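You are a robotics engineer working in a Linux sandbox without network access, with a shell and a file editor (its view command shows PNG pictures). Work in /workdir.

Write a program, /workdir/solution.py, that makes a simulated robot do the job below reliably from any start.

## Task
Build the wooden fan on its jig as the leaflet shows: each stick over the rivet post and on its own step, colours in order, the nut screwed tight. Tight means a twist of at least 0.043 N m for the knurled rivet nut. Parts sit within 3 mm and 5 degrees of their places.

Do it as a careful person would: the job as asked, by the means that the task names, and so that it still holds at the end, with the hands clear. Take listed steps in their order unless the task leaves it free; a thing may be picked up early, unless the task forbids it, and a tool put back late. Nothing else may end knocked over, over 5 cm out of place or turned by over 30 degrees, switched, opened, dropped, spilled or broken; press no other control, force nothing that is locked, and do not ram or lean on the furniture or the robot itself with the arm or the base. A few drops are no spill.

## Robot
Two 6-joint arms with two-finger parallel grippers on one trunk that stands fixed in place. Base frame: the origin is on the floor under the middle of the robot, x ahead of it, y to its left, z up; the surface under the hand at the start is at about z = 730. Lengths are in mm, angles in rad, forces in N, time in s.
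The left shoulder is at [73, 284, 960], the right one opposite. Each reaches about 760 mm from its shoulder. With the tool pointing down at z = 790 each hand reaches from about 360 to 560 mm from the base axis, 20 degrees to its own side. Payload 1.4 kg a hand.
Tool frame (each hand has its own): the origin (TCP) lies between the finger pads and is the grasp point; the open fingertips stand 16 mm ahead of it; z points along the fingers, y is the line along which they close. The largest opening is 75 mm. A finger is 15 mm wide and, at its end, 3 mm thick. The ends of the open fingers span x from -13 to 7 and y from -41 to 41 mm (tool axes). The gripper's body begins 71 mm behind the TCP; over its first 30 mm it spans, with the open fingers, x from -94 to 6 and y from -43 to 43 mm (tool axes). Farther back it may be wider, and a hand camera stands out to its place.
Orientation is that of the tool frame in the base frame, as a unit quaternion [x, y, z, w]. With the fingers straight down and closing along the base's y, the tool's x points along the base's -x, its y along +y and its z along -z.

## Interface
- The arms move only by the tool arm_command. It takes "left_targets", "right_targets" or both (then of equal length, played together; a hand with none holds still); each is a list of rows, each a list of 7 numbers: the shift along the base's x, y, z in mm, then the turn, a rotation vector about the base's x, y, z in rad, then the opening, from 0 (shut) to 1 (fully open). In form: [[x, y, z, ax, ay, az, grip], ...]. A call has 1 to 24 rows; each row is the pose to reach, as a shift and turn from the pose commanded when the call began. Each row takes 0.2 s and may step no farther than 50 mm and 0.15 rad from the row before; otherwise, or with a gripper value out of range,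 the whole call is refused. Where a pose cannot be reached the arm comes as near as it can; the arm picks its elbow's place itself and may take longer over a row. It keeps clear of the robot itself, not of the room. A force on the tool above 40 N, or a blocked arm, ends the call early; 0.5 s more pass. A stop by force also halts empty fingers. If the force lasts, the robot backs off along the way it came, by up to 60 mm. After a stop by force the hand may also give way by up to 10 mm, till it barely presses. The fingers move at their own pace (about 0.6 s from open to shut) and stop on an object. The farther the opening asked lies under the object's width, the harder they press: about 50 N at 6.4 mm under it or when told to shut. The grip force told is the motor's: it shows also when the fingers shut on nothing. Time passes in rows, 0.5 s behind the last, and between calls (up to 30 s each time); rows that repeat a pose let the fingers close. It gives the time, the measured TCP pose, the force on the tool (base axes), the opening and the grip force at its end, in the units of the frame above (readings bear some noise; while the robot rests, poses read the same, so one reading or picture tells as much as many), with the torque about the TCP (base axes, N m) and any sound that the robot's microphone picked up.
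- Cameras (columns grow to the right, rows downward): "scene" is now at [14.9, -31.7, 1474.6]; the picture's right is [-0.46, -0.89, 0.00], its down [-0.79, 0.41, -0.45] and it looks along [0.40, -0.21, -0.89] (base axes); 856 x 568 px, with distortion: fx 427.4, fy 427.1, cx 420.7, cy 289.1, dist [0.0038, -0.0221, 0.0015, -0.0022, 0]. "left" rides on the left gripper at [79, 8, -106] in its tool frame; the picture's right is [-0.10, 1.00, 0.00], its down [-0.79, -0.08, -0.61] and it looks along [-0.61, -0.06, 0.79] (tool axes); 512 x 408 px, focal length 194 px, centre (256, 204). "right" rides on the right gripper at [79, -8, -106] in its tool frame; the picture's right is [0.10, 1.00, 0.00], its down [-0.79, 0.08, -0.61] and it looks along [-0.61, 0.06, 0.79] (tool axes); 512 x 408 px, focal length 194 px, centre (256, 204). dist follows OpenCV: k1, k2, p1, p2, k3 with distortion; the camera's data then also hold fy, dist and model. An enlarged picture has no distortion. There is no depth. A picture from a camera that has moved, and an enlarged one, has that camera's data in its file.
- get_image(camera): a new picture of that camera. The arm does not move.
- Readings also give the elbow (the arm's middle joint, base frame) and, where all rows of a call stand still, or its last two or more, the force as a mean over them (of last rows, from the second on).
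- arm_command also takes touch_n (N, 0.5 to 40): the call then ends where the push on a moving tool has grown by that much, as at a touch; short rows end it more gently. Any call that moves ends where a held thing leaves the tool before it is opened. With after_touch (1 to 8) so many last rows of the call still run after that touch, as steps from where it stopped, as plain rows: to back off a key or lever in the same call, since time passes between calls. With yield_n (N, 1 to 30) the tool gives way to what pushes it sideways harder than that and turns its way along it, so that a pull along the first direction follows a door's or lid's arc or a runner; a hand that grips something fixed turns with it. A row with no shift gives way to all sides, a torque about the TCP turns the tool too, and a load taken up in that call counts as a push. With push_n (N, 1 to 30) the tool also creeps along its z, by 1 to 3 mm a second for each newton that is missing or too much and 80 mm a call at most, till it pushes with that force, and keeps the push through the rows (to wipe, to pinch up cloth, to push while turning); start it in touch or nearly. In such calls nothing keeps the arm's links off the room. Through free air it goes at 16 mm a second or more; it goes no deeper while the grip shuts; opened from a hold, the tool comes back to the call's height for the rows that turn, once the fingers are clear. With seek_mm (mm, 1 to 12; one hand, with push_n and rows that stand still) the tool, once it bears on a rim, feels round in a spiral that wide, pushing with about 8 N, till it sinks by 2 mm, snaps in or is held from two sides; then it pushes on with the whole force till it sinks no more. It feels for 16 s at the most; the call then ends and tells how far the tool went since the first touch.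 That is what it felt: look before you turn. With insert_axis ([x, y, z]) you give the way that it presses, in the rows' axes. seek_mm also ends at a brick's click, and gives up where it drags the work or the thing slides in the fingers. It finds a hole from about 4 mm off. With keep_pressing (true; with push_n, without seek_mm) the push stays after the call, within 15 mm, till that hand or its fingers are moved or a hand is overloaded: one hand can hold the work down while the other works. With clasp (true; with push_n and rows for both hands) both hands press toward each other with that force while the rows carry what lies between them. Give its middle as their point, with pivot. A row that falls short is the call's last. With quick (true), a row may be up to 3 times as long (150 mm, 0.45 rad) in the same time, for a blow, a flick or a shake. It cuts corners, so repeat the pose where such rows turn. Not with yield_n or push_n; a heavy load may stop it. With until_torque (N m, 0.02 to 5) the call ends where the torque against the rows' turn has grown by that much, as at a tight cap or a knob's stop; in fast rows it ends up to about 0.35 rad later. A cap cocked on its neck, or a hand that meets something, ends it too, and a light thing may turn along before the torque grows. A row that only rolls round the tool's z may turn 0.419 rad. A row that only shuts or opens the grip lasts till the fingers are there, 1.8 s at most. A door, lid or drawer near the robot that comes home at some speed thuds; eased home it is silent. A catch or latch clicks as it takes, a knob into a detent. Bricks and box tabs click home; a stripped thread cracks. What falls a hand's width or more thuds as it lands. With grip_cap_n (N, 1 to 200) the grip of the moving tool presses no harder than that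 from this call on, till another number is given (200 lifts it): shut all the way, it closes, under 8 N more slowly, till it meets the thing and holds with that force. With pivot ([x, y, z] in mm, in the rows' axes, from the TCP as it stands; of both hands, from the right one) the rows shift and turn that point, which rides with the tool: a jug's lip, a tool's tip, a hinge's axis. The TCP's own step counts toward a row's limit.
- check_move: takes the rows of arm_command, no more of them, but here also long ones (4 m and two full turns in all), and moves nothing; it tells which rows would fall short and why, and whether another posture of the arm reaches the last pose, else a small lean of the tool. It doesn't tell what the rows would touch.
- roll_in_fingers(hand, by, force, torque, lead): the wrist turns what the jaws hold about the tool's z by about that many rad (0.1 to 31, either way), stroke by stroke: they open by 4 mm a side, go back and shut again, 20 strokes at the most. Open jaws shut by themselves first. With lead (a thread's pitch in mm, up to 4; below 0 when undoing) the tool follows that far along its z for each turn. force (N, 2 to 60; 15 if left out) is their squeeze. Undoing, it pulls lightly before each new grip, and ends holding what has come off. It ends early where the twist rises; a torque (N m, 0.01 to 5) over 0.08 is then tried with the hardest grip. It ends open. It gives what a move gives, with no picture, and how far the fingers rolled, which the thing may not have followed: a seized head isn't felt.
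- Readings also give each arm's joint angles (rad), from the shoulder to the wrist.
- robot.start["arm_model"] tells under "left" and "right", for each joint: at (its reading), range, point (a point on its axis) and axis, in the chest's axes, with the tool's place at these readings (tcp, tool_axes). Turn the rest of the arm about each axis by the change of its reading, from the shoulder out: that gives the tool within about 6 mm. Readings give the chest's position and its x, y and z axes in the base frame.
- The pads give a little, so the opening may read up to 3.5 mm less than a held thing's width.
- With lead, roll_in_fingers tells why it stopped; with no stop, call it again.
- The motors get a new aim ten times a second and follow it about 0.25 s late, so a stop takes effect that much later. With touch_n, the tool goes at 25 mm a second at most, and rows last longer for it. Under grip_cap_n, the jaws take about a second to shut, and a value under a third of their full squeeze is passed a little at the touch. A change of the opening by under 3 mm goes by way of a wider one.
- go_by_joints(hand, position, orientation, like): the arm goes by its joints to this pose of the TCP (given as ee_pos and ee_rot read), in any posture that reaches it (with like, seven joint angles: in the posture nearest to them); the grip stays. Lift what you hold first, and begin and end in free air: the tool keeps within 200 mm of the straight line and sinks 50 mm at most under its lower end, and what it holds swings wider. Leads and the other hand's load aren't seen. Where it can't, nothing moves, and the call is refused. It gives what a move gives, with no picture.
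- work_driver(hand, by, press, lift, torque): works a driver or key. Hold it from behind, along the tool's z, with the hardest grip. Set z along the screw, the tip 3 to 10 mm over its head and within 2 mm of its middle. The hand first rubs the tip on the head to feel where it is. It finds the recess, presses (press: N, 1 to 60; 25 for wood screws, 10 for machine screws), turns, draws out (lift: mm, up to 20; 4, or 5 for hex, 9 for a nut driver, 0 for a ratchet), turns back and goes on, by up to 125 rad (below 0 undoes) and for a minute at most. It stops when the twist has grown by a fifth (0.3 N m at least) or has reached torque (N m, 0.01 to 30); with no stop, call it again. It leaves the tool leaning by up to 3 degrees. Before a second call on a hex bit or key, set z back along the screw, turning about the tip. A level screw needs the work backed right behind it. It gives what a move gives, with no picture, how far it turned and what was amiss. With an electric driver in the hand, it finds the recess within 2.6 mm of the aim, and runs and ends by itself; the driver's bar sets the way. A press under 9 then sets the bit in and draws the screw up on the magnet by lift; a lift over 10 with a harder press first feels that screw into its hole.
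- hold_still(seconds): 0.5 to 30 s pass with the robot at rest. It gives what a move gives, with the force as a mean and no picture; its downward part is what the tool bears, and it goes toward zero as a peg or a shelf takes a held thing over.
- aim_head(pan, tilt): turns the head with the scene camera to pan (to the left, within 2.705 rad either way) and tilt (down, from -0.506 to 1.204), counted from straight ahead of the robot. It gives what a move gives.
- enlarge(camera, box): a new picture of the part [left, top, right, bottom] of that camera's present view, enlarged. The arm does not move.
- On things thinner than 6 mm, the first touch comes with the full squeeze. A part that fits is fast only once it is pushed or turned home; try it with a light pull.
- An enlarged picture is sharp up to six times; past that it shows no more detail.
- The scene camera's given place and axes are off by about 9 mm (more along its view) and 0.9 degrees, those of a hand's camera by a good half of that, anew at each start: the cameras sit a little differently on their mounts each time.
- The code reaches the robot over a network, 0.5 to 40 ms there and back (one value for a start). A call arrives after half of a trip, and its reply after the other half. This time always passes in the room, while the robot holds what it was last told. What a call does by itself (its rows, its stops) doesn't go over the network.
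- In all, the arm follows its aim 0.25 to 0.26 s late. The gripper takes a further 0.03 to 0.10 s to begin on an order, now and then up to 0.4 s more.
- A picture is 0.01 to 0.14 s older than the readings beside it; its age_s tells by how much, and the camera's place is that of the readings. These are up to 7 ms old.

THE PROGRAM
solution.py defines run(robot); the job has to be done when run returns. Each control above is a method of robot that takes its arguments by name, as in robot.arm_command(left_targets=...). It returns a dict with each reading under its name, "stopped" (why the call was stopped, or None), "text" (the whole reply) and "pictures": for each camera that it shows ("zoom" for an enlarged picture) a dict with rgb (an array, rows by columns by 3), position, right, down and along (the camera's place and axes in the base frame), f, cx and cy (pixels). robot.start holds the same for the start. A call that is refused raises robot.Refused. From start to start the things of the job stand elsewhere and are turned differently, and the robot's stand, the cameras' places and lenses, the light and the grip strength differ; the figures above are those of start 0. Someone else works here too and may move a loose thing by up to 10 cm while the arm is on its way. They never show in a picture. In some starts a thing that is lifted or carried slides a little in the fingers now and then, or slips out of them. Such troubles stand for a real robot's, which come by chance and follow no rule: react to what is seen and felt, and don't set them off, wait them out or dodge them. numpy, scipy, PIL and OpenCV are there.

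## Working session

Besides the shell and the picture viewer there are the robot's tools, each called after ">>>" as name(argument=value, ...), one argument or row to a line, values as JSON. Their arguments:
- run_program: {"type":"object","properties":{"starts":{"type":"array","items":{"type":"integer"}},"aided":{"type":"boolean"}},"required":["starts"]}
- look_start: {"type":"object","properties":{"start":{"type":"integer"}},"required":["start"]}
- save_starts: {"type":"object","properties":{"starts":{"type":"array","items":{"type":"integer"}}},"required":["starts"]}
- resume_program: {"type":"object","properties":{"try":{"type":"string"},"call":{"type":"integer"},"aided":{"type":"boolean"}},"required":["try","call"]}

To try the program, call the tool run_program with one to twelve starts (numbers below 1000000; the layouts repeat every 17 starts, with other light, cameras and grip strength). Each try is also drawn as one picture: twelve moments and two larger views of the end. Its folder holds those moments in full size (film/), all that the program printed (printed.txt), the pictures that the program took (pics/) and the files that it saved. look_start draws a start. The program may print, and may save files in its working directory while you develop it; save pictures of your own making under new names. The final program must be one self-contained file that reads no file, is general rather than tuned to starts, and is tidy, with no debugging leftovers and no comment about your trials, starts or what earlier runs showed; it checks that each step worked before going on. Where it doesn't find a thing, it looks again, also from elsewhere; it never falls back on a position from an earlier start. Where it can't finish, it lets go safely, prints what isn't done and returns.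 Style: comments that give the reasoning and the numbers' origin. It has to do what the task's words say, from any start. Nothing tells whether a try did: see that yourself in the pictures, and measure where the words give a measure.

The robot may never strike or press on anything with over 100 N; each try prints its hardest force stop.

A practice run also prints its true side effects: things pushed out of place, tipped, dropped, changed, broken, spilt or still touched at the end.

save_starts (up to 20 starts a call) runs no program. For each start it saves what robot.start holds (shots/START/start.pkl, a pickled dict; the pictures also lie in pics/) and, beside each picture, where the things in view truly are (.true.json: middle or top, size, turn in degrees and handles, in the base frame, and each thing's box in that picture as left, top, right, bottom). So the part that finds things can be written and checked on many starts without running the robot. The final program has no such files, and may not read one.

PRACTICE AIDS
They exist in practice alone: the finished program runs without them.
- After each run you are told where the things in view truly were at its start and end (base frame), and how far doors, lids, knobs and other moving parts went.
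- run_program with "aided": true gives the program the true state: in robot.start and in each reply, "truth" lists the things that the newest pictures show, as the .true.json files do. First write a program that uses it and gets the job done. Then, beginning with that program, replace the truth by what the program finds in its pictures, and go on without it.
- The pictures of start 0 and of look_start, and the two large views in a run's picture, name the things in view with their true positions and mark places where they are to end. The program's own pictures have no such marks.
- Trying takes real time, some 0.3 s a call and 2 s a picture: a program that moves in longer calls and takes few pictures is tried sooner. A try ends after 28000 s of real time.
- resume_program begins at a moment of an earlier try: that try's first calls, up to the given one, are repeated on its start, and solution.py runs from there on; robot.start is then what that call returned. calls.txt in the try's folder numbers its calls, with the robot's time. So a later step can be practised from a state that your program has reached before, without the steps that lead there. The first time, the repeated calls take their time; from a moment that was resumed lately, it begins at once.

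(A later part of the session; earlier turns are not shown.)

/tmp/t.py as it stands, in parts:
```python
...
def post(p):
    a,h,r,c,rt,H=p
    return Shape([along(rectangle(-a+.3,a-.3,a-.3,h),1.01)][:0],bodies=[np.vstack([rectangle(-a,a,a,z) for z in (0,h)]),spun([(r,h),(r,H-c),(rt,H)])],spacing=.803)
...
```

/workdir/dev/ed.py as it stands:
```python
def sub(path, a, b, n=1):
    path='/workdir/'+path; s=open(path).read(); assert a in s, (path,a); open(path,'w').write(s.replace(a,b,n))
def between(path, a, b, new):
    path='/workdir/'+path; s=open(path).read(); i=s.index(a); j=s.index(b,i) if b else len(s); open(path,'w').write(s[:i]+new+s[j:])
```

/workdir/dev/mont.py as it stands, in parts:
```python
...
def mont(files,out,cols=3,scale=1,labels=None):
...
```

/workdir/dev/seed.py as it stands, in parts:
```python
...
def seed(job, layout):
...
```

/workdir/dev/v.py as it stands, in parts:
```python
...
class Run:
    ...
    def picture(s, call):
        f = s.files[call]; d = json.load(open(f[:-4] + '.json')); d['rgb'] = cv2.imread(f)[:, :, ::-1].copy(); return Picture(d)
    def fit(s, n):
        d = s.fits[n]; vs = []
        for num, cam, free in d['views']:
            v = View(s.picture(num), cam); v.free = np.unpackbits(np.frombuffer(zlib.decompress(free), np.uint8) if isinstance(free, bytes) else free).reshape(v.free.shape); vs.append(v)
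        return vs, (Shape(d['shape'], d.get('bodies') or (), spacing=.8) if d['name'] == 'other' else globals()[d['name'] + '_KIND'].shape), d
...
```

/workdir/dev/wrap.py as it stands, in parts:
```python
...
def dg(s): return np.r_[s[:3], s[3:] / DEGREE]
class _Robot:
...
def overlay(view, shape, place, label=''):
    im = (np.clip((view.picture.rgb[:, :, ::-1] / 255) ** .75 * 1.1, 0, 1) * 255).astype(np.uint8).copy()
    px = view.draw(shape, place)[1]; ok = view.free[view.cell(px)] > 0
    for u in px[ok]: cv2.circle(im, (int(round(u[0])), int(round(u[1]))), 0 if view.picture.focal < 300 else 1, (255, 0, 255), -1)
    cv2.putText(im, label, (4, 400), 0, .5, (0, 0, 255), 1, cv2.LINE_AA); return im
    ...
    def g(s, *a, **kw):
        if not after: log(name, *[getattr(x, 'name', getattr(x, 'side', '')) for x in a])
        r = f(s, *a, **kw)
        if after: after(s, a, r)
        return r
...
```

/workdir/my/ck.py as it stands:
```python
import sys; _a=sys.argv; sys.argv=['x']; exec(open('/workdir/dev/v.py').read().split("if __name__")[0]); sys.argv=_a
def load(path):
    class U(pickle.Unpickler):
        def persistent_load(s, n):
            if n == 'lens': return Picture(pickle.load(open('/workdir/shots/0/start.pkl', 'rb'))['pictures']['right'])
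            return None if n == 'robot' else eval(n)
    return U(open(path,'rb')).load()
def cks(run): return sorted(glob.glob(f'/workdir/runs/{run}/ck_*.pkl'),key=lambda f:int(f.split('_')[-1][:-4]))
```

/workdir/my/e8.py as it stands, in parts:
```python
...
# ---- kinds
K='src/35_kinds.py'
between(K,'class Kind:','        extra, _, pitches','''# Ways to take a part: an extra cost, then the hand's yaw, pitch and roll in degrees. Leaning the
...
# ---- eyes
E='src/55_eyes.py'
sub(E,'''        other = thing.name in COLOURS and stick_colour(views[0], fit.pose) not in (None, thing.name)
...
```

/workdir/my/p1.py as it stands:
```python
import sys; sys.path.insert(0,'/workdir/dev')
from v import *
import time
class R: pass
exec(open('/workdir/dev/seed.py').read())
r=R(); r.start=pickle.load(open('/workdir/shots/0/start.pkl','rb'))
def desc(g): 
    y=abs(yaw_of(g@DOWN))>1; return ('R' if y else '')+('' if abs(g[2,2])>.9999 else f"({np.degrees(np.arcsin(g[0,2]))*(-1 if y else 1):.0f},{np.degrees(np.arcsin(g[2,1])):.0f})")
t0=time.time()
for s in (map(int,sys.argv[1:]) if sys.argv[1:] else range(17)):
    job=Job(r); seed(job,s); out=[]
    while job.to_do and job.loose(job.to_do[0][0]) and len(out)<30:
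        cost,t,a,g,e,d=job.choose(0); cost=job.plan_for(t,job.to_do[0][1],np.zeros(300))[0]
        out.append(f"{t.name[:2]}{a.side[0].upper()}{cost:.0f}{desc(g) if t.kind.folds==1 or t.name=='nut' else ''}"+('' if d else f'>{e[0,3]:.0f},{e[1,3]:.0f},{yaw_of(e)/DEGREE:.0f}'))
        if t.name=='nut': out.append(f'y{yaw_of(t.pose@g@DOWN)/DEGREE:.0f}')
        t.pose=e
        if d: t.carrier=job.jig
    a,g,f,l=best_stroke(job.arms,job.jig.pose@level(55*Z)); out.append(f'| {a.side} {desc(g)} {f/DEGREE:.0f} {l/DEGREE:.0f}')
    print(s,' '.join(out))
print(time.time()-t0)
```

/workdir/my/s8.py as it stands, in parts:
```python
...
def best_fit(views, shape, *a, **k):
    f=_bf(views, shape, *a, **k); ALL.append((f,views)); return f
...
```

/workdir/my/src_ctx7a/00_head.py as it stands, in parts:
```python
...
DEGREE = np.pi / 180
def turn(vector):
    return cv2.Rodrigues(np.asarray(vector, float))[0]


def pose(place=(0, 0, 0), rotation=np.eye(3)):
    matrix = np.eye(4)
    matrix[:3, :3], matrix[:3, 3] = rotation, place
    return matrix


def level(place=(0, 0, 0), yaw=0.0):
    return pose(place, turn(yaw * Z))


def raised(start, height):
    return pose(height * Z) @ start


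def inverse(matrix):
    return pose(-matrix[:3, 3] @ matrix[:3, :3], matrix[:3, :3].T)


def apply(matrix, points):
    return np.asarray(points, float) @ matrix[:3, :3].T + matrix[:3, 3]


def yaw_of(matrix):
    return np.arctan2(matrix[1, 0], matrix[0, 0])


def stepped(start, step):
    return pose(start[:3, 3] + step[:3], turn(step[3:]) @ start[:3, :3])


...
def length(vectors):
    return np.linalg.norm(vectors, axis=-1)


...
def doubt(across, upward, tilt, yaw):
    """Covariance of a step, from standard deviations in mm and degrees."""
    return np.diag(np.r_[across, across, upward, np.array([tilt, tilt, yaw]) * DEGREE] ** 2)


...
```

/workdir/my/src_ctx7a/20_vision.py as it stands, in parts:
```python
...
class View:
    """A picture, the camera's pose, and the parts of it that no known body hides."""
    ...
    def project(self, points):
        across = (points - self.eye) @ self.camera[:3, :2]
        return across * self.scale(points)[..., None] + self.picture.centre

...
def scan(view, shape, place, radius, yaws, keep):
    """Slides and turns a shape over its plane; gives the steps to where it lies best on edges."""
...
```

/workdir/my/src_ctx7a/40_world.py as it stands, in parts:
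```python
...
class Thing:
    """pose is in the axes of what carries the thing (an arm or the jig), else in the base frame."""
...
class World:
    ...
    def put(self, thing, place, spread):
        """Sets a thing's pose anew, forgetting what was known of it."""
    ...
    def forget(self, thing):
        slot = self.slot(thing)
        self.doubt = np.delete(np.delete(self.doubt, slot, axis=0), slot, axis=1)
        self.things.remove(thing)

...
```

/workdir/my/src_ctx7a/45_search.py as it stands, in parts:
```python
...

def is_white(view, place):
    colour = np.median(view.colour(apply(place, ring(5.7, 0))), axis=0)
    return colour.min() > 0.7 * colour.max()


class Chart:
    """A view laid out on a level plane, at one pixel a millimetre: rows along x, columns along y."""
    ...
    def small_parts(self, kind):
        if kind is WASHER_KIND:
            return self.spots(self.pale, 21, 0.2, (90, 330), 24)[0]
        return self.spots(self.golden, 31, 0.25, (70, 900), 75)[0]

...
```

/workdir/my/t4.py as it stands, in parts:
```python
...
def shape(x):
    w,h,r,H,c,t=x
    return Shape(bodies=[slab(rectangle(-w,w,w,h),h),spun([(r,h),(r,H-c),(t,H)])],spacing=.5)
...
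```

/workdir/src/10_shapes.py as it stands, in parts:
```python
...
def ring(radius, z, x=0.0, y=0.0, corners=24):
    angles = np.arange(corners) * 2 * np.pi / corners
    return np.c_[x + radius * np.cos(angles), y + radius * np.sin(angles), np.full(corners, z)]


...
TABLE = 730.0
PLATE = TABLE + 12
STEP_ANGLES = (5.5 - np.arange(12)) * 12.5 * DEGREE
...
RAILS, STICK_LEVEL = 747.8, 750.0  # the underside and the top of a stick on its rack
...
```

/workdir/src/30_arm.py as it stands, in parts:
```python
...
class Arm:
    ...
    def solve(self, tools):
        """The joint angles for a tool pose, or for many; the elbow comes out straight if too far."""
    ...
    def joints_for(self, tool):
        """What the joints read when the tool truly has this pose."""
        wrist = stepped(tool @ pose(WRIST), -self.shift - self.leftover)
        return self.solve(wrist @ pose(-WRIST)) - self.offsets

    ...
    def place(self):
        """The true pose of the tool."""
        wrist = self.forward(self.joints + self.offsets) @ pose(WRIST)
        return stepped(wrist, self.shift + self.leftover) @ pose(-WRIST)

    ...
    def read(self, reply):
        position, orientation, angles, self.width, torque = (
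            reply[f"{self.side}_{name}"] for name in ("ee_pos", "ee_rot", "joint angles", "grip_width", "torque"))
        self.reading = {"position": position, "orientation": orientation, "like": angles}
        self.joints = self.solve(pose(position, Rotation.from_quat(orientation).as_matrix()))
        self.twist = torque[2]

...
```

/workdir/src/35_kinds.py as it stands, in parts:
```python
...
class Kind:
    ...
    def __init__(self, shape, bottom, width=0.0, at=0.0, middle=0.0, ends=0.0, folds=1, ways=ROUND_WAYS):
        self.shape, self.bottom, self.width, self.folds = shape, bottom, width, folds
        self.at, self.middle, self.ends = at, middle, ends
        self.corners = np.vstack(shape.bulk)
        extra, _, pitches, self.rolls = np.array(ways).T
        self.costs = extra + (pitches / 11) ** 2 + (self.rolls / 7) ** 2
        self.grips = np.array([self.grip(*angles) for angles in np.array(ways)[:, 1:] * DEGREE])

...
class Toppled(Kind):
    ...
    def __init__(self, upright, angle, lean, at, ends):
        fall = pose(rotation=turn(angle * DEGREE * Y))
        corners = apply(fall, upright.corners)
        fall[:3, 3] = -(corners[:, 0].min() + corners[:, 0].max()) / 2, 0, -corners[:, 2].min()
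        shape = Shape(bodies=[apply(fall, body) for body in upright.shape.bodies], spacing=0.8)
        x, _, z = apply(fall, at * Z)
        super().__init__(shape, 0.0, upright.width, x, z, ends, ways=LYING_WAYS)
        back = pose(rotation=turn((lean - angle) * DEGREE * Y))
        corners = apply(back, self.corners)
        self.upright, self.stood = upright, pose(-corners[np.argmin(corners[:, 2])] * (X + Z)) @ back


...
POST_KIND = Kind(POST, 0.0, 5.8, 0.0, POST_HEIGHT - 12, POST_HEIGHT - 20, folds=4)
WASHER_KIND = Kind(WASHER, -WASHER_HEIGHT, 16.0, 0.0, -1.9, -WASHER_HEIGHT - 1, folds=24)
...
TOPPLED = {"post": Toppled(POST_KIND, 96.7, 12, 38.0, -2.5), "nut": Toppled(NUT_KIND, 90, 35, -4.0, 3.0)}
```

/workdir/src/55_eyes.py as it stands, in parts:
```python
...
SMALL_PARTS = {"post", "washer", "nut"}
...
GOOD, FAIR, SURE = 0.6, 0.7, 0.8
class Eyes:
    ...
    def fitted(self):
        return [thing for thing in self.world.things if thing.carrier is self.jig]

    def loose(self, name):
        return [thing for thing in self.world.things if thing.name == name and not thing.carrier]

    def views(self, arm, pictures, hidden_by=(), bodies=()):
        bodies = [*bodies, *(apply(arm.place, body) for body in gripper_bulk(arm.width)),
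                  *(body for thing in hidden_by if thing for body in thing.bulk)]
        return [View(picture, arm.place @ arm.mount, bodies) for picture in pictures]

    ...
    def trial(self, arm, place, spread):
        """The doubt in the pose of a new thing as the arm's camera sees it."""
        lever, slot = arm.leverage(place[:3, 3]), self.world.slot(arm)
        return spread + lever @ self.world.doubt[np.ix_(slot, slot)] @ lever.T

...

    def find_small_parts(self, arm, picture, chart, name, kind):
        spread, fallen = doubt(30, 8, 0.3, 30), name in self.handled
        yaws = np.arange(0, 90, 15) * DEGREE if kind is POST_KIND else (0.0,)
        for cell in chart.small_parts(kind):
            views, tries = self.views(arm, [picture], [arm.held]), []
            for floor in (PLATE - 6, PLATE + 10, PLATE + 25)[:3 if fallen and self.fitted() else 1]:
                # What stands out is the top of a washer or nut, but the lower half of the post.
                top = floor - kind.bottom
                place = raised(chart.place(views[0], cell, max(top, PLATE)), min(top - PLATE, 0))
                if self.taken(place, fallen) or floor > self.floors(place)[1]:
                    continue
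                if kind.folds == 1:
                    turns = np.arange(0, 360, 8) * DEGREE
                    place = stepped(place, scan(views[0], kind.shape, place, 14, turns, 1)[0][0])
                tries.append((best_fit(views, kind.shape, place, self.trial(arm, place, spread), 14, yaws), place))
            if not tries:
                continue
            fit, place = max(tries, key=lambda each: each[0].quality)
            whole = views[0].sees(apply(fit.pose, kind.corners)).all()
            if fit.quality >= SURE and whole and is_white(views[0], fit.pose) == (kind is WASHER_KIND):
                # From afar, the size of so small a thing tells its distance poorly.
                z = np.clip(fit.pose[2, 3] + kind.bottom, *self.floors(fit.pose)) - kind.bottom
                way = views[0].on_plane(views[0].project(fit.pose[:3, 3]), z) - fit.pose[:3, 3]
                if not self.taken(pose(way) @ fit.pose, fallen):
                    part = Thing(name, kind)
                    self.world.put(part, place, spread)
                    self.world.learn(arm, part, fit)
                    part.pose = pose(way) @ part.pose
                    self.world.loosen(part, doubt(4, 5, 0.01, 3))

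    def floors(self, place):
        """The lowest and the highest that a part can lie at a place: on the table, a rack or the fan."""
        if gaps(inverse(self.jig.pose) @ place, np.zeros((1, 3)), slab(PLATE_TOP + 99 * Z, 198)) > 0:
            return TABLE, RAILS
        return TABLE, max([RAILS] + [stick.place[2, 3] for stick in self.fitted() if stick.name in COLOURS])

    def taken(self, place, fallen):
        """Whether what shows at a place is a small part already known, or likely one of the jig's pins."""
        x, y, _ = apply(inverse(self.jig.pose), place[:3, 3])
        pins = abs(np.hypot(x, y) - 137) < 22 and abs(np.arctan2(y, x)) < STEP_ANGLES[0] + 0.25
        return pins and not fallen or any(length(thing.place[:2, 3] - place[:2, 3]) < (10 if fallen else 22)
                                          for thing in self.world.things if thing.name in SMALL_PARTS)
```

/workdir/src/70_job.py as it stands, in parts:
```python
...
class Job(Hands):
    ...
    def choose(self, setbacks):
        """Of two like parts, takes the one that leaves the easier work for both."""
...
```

View /workdir/my/m.png

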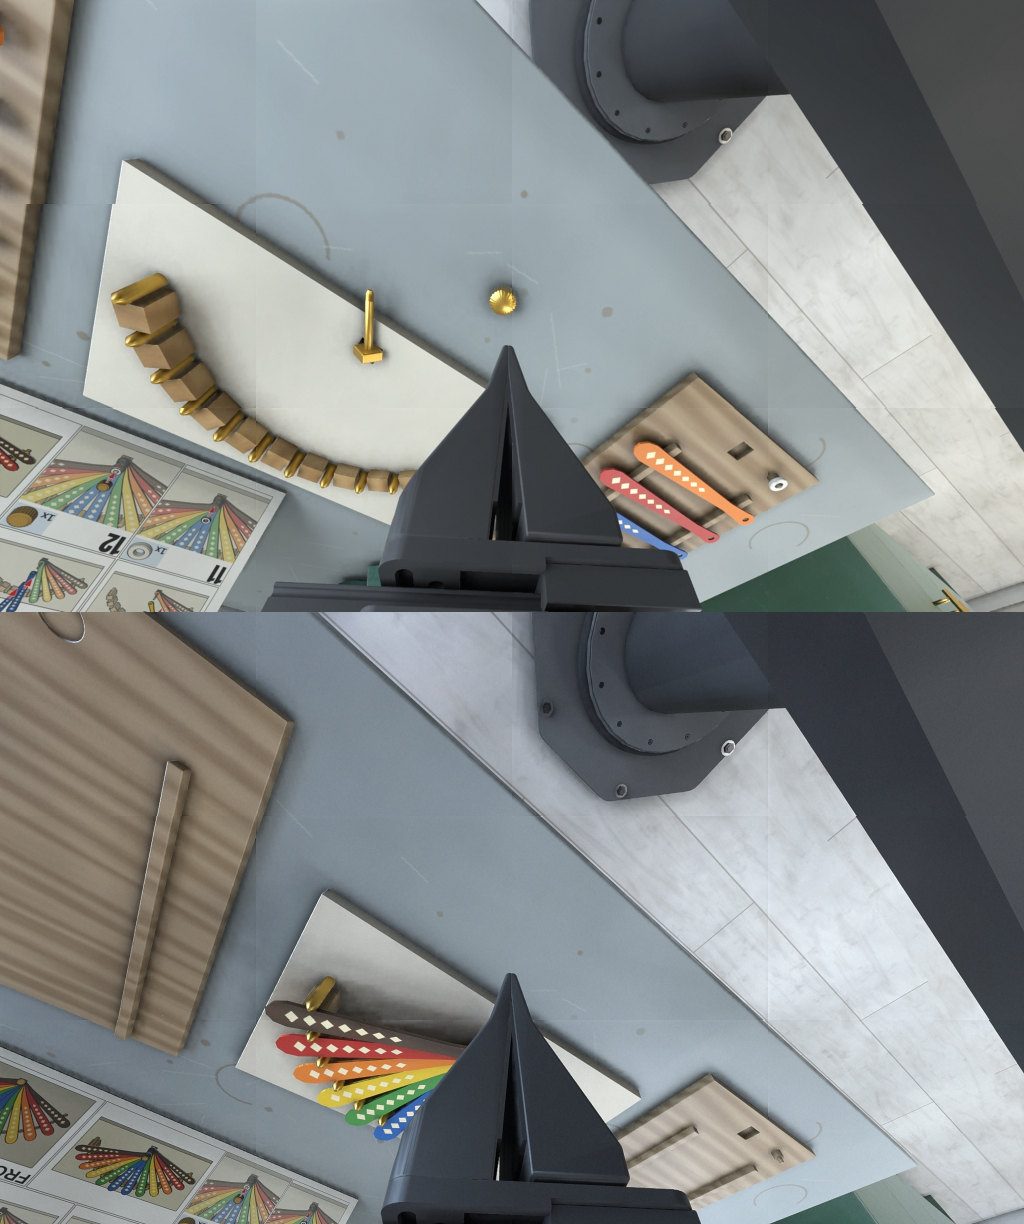

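```bash
cd /workdir; cat > my/s9.py <<'EOF'
exec(open('/workdir/my/ck.py').read()); import time
r=Run('032_start149'); ims=[]; labs=[]; kind=TOPPLED['post']
for c in (423,437,451,465):
    job=load(f'{r.dir}/ck_409.pkl')
    cam=[d['views'][0][1] for d in r.fits if d['views'][0][0]==c][-1]
    arm=job.arms[1]; arm.joints=arm.joints_for(cam@inverse(arm.mount)); arm.seen_at=arm.joints; arm.width=0
    pic=r.picture(c); views=job.views(arm,[pic]); chart=Chart(views[0])
    cells=chart.small_parts(kind); places=[raised(chart.place(views[0],cell,PLATE),0) for cell in cells]
    d=[length((p-job.jig.pose)[:2,3]) for p in places]; place=places[int(np.argmin(d))]; print(c, np.sort(d)[:3], place[:3,3], job.jig.pose[:3,3])
    for dz in (-6,0):
      steps=scan(views[0],kind.shape,raised(place,dz),14,np.arange(0,360,8)*DEGREE,3)[0]; print(np.array([dg(s) for s in steps])[:,[0,1,5]].tolist())
      for tilt in (0.3,6):
        fs=[best_fit(views,kind.shape,p,job.trial(arm,p,doubt(30,8,tilt,30)),5) for p in [stepped(raised(place,dz),s) for s in steps]]
        f=max(fs,key=lambda f:f.quality); print('  ',dz,tilt,[round(float(g.quality),2) for g in fs],f.count,f.pose[:3,3],dg(f.step))
    v=views; im=overlay(v[0],f.shape,f.pose); u=v[0].project(f.pose[:3,3]).astype(int); u=np.clip(u,110,np.array(im.shape[1::-1])-110)
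    ims.append(cv2.resize(im[u[1]-90:u[1]+90,u[0]-110:u[0]+110],(512,408))); labs.append(f'{c} {f.quality:.2f}')
mont(ims,'/workdir/my/m.png',4,0.6,labs)
EOF
python3 my/s9.py; cat my/p1.txt
```

```text
423 [ 13.15 134.31 136.75] [ 408.21 -147.63  742.  ] [ 420.05 -141.9   741.22]
[[-11.666666984558105, -5.44444465637207, 24.0], [-14.0, -6.222222328186035, 24.0], [-8.55555534362793, -3.8888888359069824, 24.0]]
   -6 0.3 [0.45, 0.45, 0.49] 223 [ 407.08 -148.42  714.87] [  7.42   3.1  -21.13  -0.    -0.    -0.44]
   -6 6 [0.48, 0.46, 0.5] 223 [ 404.81 -148.79  718.83] [  5.15   2.73 -17.17   5.32   4.86  -1.29]
[[-14.0, -6.222222328186035, 24.0], [-8.55555534362793, -2.3333332538604736, 208.0], [-11.666666984558105, -5.44444465637207, 24.0]]
   0 0.3 [0.43, 0.42, 0.45] 223 [ 399.82 -151.32  731.67] [  3.27   1.75 -10.33   0.     0.02  -0.28]
   0 6 [0.45, 0.45, 0.46] 223 [ 397.41 -152.38  731.59] [  0.87   0.7  -10.41   1.57  -2.06  -0.8 ]
437 [ 12.87 109.64 137.1 ] [ 408.61 -147.79  742.  ] [ 420.05 -141.9   741.22]
[[-9.333333015441895, -0.7777777910232544, 216.0], [-11.666666984558105, -2.3333332538604736, 216.0], [-8.55555534362793, -3.8888888359069824, 208.0]]
   -6 0.3 [0.59, 0.54, 0.55] 222 [ 398.7  -148.94  736.61] [-0.58 -0.37  0.61 -0.1  -0.06 -3.28]
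   -6 6 [0.61, 0.55, 0.55] 222 [ 399.51 -149.19  735.74] [ 0.24 -0.62 -0.26 -2.69 -3.87 -3.43]
[[-12.44444465637207, -0.7777777910232544, 216.0], [-11.666666984558105, -3.8888888359069824, 208.0], [-14.0, -3.1111111640930176, 216.0]]
   0 0.3 [0.51, 0.59, 0.53] 222 [ 399.72 -147.4   734.32] [ 2.79  4.28 -7.68 -0.14  0.    0.48]
   0 6 [0.54, 0.56, 0.58] 222 [ 398.33 -149.17  738.27] [ 3.72  1.73 -3.73 -2.99 -3.32 -3.71]
451 [ 12.04 110.06 142.25] [ 409.31 -147.35  742.  ] [ 420.05 -141.9   741.22]
[[-9.333333015441895, -3.8888888359069824, 208.0], [-11.666666984558105, -3.1111111640930176, 216.0], [-7.0, -3.1111111640930176, 208.0]]
   -6 0.3 [0.57, 0.51, 0.57] 222 [ 406.36 -146.65  725.32] [  4.05   3.81 -10.68  -0.02  -0.01  -1.79]
   -6 6 [0.63, 0.52, 0.6] 222 [ 406.33 -146.99  725.72] [  6.36   4.24 -10.28  -3.4   -1.8   -2.42]
[[-13.222222328186035, -3.8888888359069824, 208.0], [-14.0, -0.7777777910232544, 216.0], [-10.88888931274414, -3.1111111640930176, 208.0]]
   0 0.3 [0.56, 0.48, 0.57] 222 [ 405.02 -146.66  727.32] [  6.6    3.8  -14.68  -0.03   0.03  -1.71]
   0 6 [0.63, 0.51, 0.59] 222 [ 403.3  -150.6   730.52] [  7.21   0.64 -11.48  12.63  -1.83   1.59]
465 [ 12.23 108.5  135.9 ] [ 409.35 -147.81  742.  ] [ 420.05 -141.9   741.22]
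[[-8.55555534362793, -3.8888888359069824, 208.0], [-10.88888931274414, -3.1111111640930176, 208.0], [-14.0, -6.222222328186035, 208.0]]
   -6 0.3 [0.48, 0.49, 0.49] 222 [ 401.45 -150.95  733.86] [ 3.   -0.03 -2.14 -0.06  0.02 -0.42]
   -6 6 [0.56, 0.55, 0.5] 222 [ 403.13 -148.51  730.51] [ 2.34  3.2  -5.49  1.56 -5.28  0.74]
[[-14.0, -3.1111111640930176, 208.0], [-12.44444465637207, -5.44444465637207, 200.0], [-14.0, -0.7777777910232544, 216.0]]
   0 0.3 [0.45, 0.51, 0.45] 222 [ 398.62 -153.57  739.29] [ 1.72 -0.31 -2.71 -0.02 -0.01  0.58]
   0 6 [0.5, 0.55, 0.48] 222 [ 399.62 -154.1   737.64] [ 2.71 -0.84 -4.36 -5.72 -1.61 -0.18]
```

View /workdir/my/m.png

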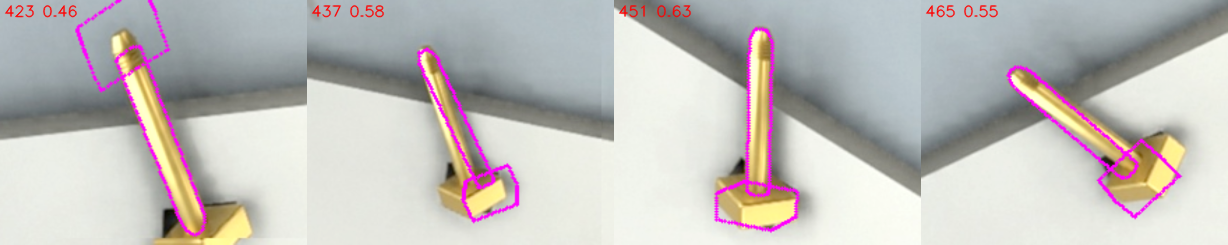

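```bash
cd /workdir; cat > my/e9.py <<'EOF'
import sys; sys.path.insert(0,'/workdir/dev')
from ed import sub, between
K='src/35_kinds.py'; E='src/55_eyes.py'
sub(K,'''        corners = apply(fall, upright.corners)
        fall[:3, 3] = -(corners[:, 0].min() + corners[:, 0].max()) / 2, 0, -corners[:, 2].min()
''','''        middle = np.mean([body.mean(axis=0) for body in upright.shape.bodies], axis=0)
        fall[:3, 3] = -apply(fall, middle)[0], 0, -apply(fall, upright.corners)[:, 2].min()
''')
between(E,'    def find_small_parts','            if not tries:','''    def find_small_parts(self, arm, picture, chart, name, kind):
        lying, fallen = isinstance(kind, Toppled), name in self.handled
        spread = doubt(30, 8, 4 if lying or fallen and self.fitted() else 0.3, 30)
        yaws = np.arange(0, 90, 15) * DEGREE if kind is POST_KIND else (0.0,)
        for cell in chart.small_parts(kind):
            views, tries = self.views(arm, [picture], [arm.held]), []
            for floor in (PLATE - 6, PLATE + 10, PLATE + 25)[:3 if fallen else 1]:
                # What stands out is the top of a washer or nut, but the lower half of the post.
                top = floor - kind.bottom
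                place = raised(chart.place(views[0], cell, max(top, PLATE)), min(top - PLATE, 0))
                if self.taken(place, name) or floor > self.floors(place)[1]:
                    continue
                starts = [place] if not lying else [stepped(place, step) for step in scan(
                    views[0], kind.shape, place, 12, np.arange(0, 360, 8) * DEGREE, 3)[0]]
                tries += [(best_fit(views, kind.shape, start, self.trial(arm, start, spread), 3 if lying else 14, yaws),
                           start) for start in starts]
''')
sub(E,'if not self.taken(pose(way) @ fit.pose, fallen):','if not self.taken(pose(way) @ fit.pose, name):')
between(E,'    def taken(self',None,'''    def taken(self, place, name):
        """Whether what shows at a place is out of reach, a small part already known, or likely a pin.

        Only a fallen washer or nut is looked for among the jig's pins and next to the post.
        """
        if min(length((place[:3, 3] - arm.base)[:2]) for arm in self.arms) > 660:
            return True
        x, y, _ = apply(inverse(self.jig.pose), place[:3, 3])
        pins = abs(np.hypot(x, y) - 137) < 22 and abs(np.arctan2(y, x)) < STEP_ANGLES[0] + 0.25
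        gap = min([np.inf] + [length((thing.place - place)[:2, 3])
                              for thing in self.world.things if thing.name in SMALL_PARTS])
        return gap < 10 if name in self.handled and name != "post" else gap < 22 or pins
''')
EOF
python3 my/e9.py; cat my/p1.txt; ps aux | grep p1.py | head -2; python3 my/s8.py 032_start145 654 nut 668 696 724 753 2>&1 | sed 's/np.float64//g'
```

```text
agent     9418  0.0  0.0   4320  2620 ?        S    18:18   0:00 grep p1.py
668 up 12 [((0.54), 212, [457, -144, 771], -1), ((0.54), 212, [455, -143, 774], -1), ((0.54), 212, [454, 99, 757], 2), ((0.54), 212, [453, 98, 758], 2)] found [] 0.5s
668 lying 36 [((0.72), 86, [438, -138, 776], 48), ((0.71), 86, [450, -148, 756], 49), ((0.7), 86, [475, -170, 733], 48), ((0.7), 86, [471, -166, 739], 49)] found [] 5.9s
696 up 17 [((0.72), 212, [424, -23, 752], 0), ((0.72), 212, [412, -30, 769], 0), ((0.71), 212, [507, 103, 756], -4), ((0.7), 212, [492, 89, 772], -12)] found [] 0.7s
696 lying 48 [((0.81), 97, [553, 15, 761], -12), ((0.76), 89, [449, -147, 757], 89), ((0.76), 83, [446, -147, 762], 88), ((0.75), 89, [456, -163, 747], -90)] found [(1, [553.0, 15.0, 761.0])] 7.8s
724 up 34 [((0.76), 212, [438, 0, 742], 4), ((0.71), 212, [408, -41, 777], -1), ((0.7), 212, [408, -41, 777], -2), ((0.64), 212, [463, -158, 760], -3)] found [] 1.4s
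724 lying 96 [((0.79), 86, [443, -151, 771], 102), ((0.78), 97, [437, -2, 733], 51), ((0.78), 86, [443, -151, 770], 103), ((0.78), 89, [443, -150, 767], 105)] found [] 15.5s
753 up 13 [((0.82), 212, [427, -29, 765], -5), ((0.56), 212, [473, -160, 751], -4), ((0.56), 212, [472, -159, 753], 0), ((0.54), 212, [461, -156, 773], -6)] found [] 0.5s
753 lying 36 [((0.74), 86, [440, -133, 775], 39), ((0.73), 86, [467, -165, 738], 40), ((0.73), 86, [460, -156, 752], 40), ((0.72), 86, [466, -164, 739], 40)] found [] 5.7s
```

View /workdir/my/m.png

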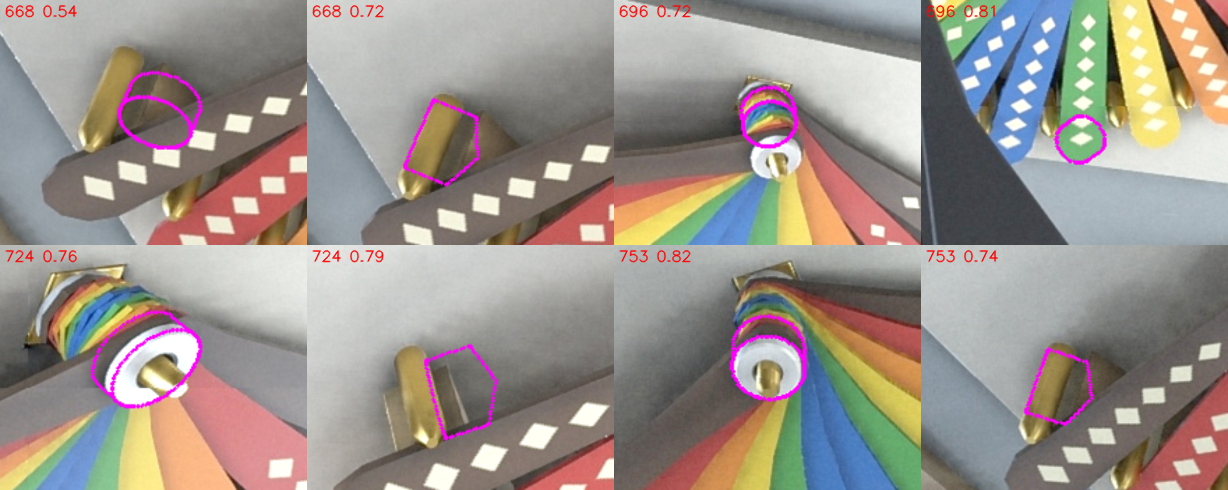

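```bash
cd /workdir; cat > my/s10.py <<'EOF'
exec(open('/workdir/my/ck.py').read())
r=Run('032_start145'); ims=[]; labs=[]
for c in (668,682,696,710,724,738,753,768):
    cam=[d['views'][0][1] for d in r.fits if d['views'][0][0]==c]
    if not cam: continue
    v=View(r.picture(c),cam[-1]); u=v.project(np.array([493,76,758.])).astype(int); im=(np.clip((v.picture.rgb[:, :, ::-1] / 255) ** .75 * 1.1, 0, 1) * 255).astype(np.uint8); u=np.clip(u,110,np.array(im.shape[1::-1])-110)
    ims.append(cv2.resize(im[u[1]-90:u[1]+90,u[0]-110:u[0]+110],(512,408))); labs.append(f'{c}')
mont(ims,'/workdir/my/m.png',4,0.6,labs)
EOF
python3 my/s10.py; cat my/p1.txt
```

```text
(no output)
```

View /workdir/my/m.png

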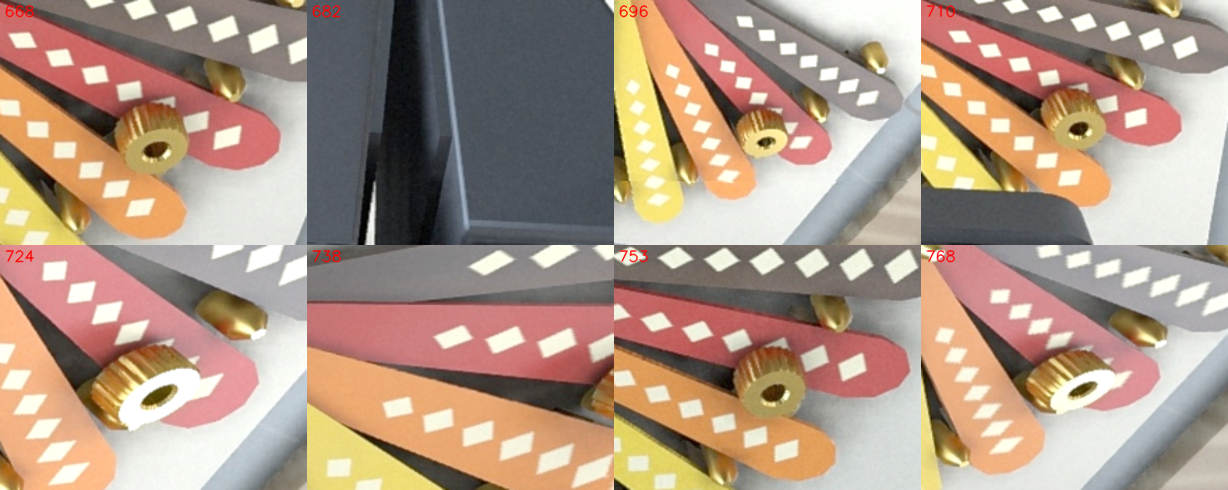

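```bash
cd /workdir; cat > my/e10.py <<'EOF'
import sys; sys.path.insert(0,'/workdir/dev')
from ed import sub, between
K='src/35_kinds.py'; E='src/55_eyes.py'; S='src/45_search.py'
sub(K,'''        self.corners = np.vstack(shape.bulk)
''','''        self.corners, self.patch = np.vstack(shape.bulk), ring(5.7, 0)  # patch: points that show its colour
''')
sub(K,'''        back = pose(rotation=turn((lean''','''        self.patch = np.vstack([(body + body.mean(axis=0)) / 2 for body in shape.bodies])
        back = pose(rotation=turn((lean''')
sub(S,'''def is_white(view, place):
    colour = np.median(view.colour(apply(place, ring(5.7, 0))), axis=0)''','''def is_white(view, points):
    colour = np.median(view.colour(points), axis=0)''')
sub(E,'''            if fit.quality >= SURE and whole and is_white(views[0], fit.pose) == (kind is WASHER_KIND):''',
'''            white = is_white(views[0], apply(fit.pose, kind.patch))
            if fit.quality >= SURE and whole and white == (kind is WASHER_KIND):''')
sub(E,'''                if self.taken(place, name) or floor > self.floors(place)[1]:
                    continue''','''                # On the fan, a bare outline fits too many things.
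                highest = self.floors(place)[1]
                if self.taken(place, name) or floor > highest or lying and highest > RAILS:
                    continue''')
sub(E,'return gap < 10 if','return gap < 14 if')
EOF
python3 my/e10.py; cat my/p1.txt; cat > my/p2.py <<'EOF'
exec(open('/workdir/my/p1.py').read().split('t0=time')[0])
rng=np.random.default_rng(1)
for name,lay in (('post',0),('post',4),('post',7),('nut',0),('nut',13)):
  for k in range(4):
    job=Job(r); seed(job,lay); t=job.loose(name)[0]; job.world.forget(t)
    if name=='nut':
        for nm,goals in job.steps[:-1]:
            x=job.loose(nm)[0]; job.world.forget(x); job.world.put(x,goals[0],np.eye(6)); x.carrier=job.jig
    t=Thing(name,TOPPLED[name]); p=job.jig.pose@level([rng.uniform(-10,60),rng.uniform(-60,60),0],rng.uniform(0,6.3)) if name=='post' else level([rng.uniform(250,330),job.jig.pose[1,3]+rng.uniform(-100,100),TABLE],rng.uniform(0,6.3))
    job.world.put(t,p,np.eye(6)); out=[]; t0=time.time()
    for _ in range(3):
        cost,t,a,g,e,d=job.choose(0); e2=job.jig.pose@e if d else e
        out.append(f"{a.side[0]} {cost:.1f} {desc(g)} {d} {e2[:3,3].round()} yaw {yaw_of(e2)/DEGREE:.0f}")
        if d: tool=e2@g; out.append(f'TCP {tool[:3,3].round()} dir {tool[:3,2].round(2)} q {a.solve(tool).round(2)}'); break
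        t.pose=e
    print(name,lay,p[:2,3].round(),round(yaw_of(p)/DEGREE),'|',' | '.join(out),f'{time.time()-t0:.1f}s',flush=True)
EOF
timeout 500 python3 my/p2.py; cat my/p1.txt
```

```text
post 0 [ 343. -171.] 52 | l 22.9 (-32,0) True [ 258. -202.  750.] yaw -80 | TCP [ 256. -190.  777.] dir [ 0.14 -0.78 -0.61] q [-1.14  0.76  1.67 -3.34 -0.2  -0.16] 1.7s
post 0 [ 373. -248.] 153 | r 25.6 R False [ 201. -513.  730.] yaw 50 | r 13.6 R False [ 201. -513.  730.] yaw 50 | r 13.6 R False [ 201. -513.  730.] yaw 50 4.9s
post 0 [ 365. -236.] -162 | r 25.5 R False [ 201. -513.  730.] yaw 50 | r 13.6 R False [ 201. -513.  730.] yaw 50 | r 13.6 R False [ 201. -513.  730.] yaw 50 4.9s
post 0 [ 309. -195.] -166 | r 25.6 R False [ 201. -513.  730.] yaw 50 | r 13.6 R False [ 201. -513.  730.] yaw 50 | r 13.6 R False [ 201. -513.  730.] yaw 50 4.8s
post 4 [273. -99.] 105 | r 25.6  False [ 249. -385.  730.] yaw -90 | r 9.0 (-32,0) True [ 611. -282.  750.] yaw 0 | TCP [ 600. -282.  777.] dir [ 0.8   0.   -0.61] q [ 0.04  0.79  1.62 -3.33 -0.03 -0.02] 4.4s
post 4 [ 276. -178.] 142 | r 25.7 R False [ 242. -449.  730.] yaw 70 | r 9.0 (-32,0) True [ 611. -282.  750.] yaw 0 | TCP [ 600. -282.  777.] dir [ 0.8   0.   -0.61] q [ 0.04  0.79  1.62 -3.33 -0.03 -0.02] 4.5s
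post 4 [ 259. -161.] -93 | r 21.4 (-32,0) True [ 611. -282.  750.] yaw 0 | TCP [ 600. -282.  777.] dir [ 0.8   0.   -0.61] q [ 0.04  0.79  1.62 -3.33 -0.03 -0.02] 2.3s
post 4 [ 267. -135.] -10 | r 23.4 (-32,0) True [ 611. -282.  750.] yaw 0 | TCP [ 600. -282.  777.] dir [ 0.8   0.   -0.61] q [ 0.04  0.79  1.62 -3.33 -0.03 -0.02] 2.3s
post 7 [474.   2.] -165 | r 27.6 R(8,0) False [ 322. -120.  730.] yaw -70 | r 9.0 (-32,0) True [ 601. -227.  750.] yaw 0 | TCP [ 589. -227.  777.] dir [ 0.8   0.   -0.61] q [ 0.17  0.78  1.64 -3.33 -0.14 -0.1 ] 3.0s
post 7 [426. -66.] -10 | r 26.1  False [ 295. -274.  730.] yaw 80 | r 9.0 (-32,0) True [ 601. -227.  750.] yaw 0 | TCP [ 589. -227.  777.] dir [ 0.8   0.   -0.61] q [ 0.17  0.78  1.64 -3.33 -0.14 -0.1 ] 3.1s
post 7 [443. -71.] -135 | r 25.9 R False [ 355. -179.  730.] yaw -80 | r 9.0 (-32,0) True [ 601. -227.  750.] yaw 0 | TCP [ 589. -227.  777.] dir [ 0.8   0.   -0.61] q [ 0.17  0.78  1.64 -3.33 -0.14 -0.1 ] 3.3s
post 7 [461. -11.] -29 | r 28.0 (8,0) False [ 313. -215.  730.] yaw 90 | r 9.0 (-32,0) True [ 601. -227.  750.] yaw 0 | TCP [ 589. -227.  777.] dir [ 0.8   0.   -0.61] q [ 0.17  0.78  1.64 -3.33 -0.14 -0.1 ] 3.3s
nut 0 [ 253. -219.] 166 | r 7.2 R(-8,0) False [ 215. -528.  730.] yaw 30 | r 2.8 (-8,0) True [ 562. -227.  737.] yaw 20 | TCP [ 547. -233.  748.] dir [ 0.69  0.25 -0.68] q [ 0.09  0.77  1.76 -3.32  0.19  0.18] 2.7s
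nut 0 [ 255. -197.] -52 | r 4.5 (-8,0) True [ 562. -227.  737.] yaw 20 | TCP [ 547. -233.  748.] dir [ 0.69  0.25 -0.68] q [ 0.09  0.77  1.76 -3.32  0.19  0.18] 0.3s
nut 0 [ 297. -273.] -57 | r 13.0 (-8,0) True [ 562. -227.  737.] yaw 20 | TCP [ 547. -233.  748.] dir [ 0.69  0.25 -0.68] q [ 0.09  0.77  1.76 -3.32  0.19  0.18] 2.4s
nut 0 [ 291. -223.] -88 | r 69.7  False [ 259. -137.  730.] yaw 50 | r 5.3 (-8,0) True [ 562. -227.  737.] yaw 20 | TCP [ 547. -233.  748.] dir [ 0.69  0.25 -0.68] q [ 0.09  0.77  1.76 -3.32  0.19  0.18] 2.6s
nut 13 [262. -80.] -113 | r 5.3 R(24,0) True [ 280. -216.  737.] yaw 120 | TCP [ 287. -229.  751.] dir [-0.26  0.45 -0.86] q [-0.12  0.71  1.92 -2.28  0.42 -0.85] 0.1s
nut 13 [ 313. -205.] -70 | r 1.1 (-8,0) True [ 632. -310.  737.] yaw 0 | TCP [ 616. -310.  748.] dir [ 0.73  0.   -0.68] q [-0.02  0.92  1.42 -3.16  0.02  0.01] 0.1s
nut 13 [ 265. -227.] -51 | r 1.0 (-8,0) True [ 632. -310.  737.] yaw 0 | TCP [ 616. -310.  748.] dir [ 0.73  0.   -0.68] q [-0.02  0.92  1.42 -3.16  0.02  0.01] 0.1s
nut 13 [319. -68.] 170 | r 5.4 R(16,0) True [ 280. -156.  737.] yaw 120 | TCP [ 288. -170.  749.] dir [-0.31  0.55 -0.78] q [ 0.03  0.8   1.87 -2.3   0.59 -0.97] 0.2s
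```

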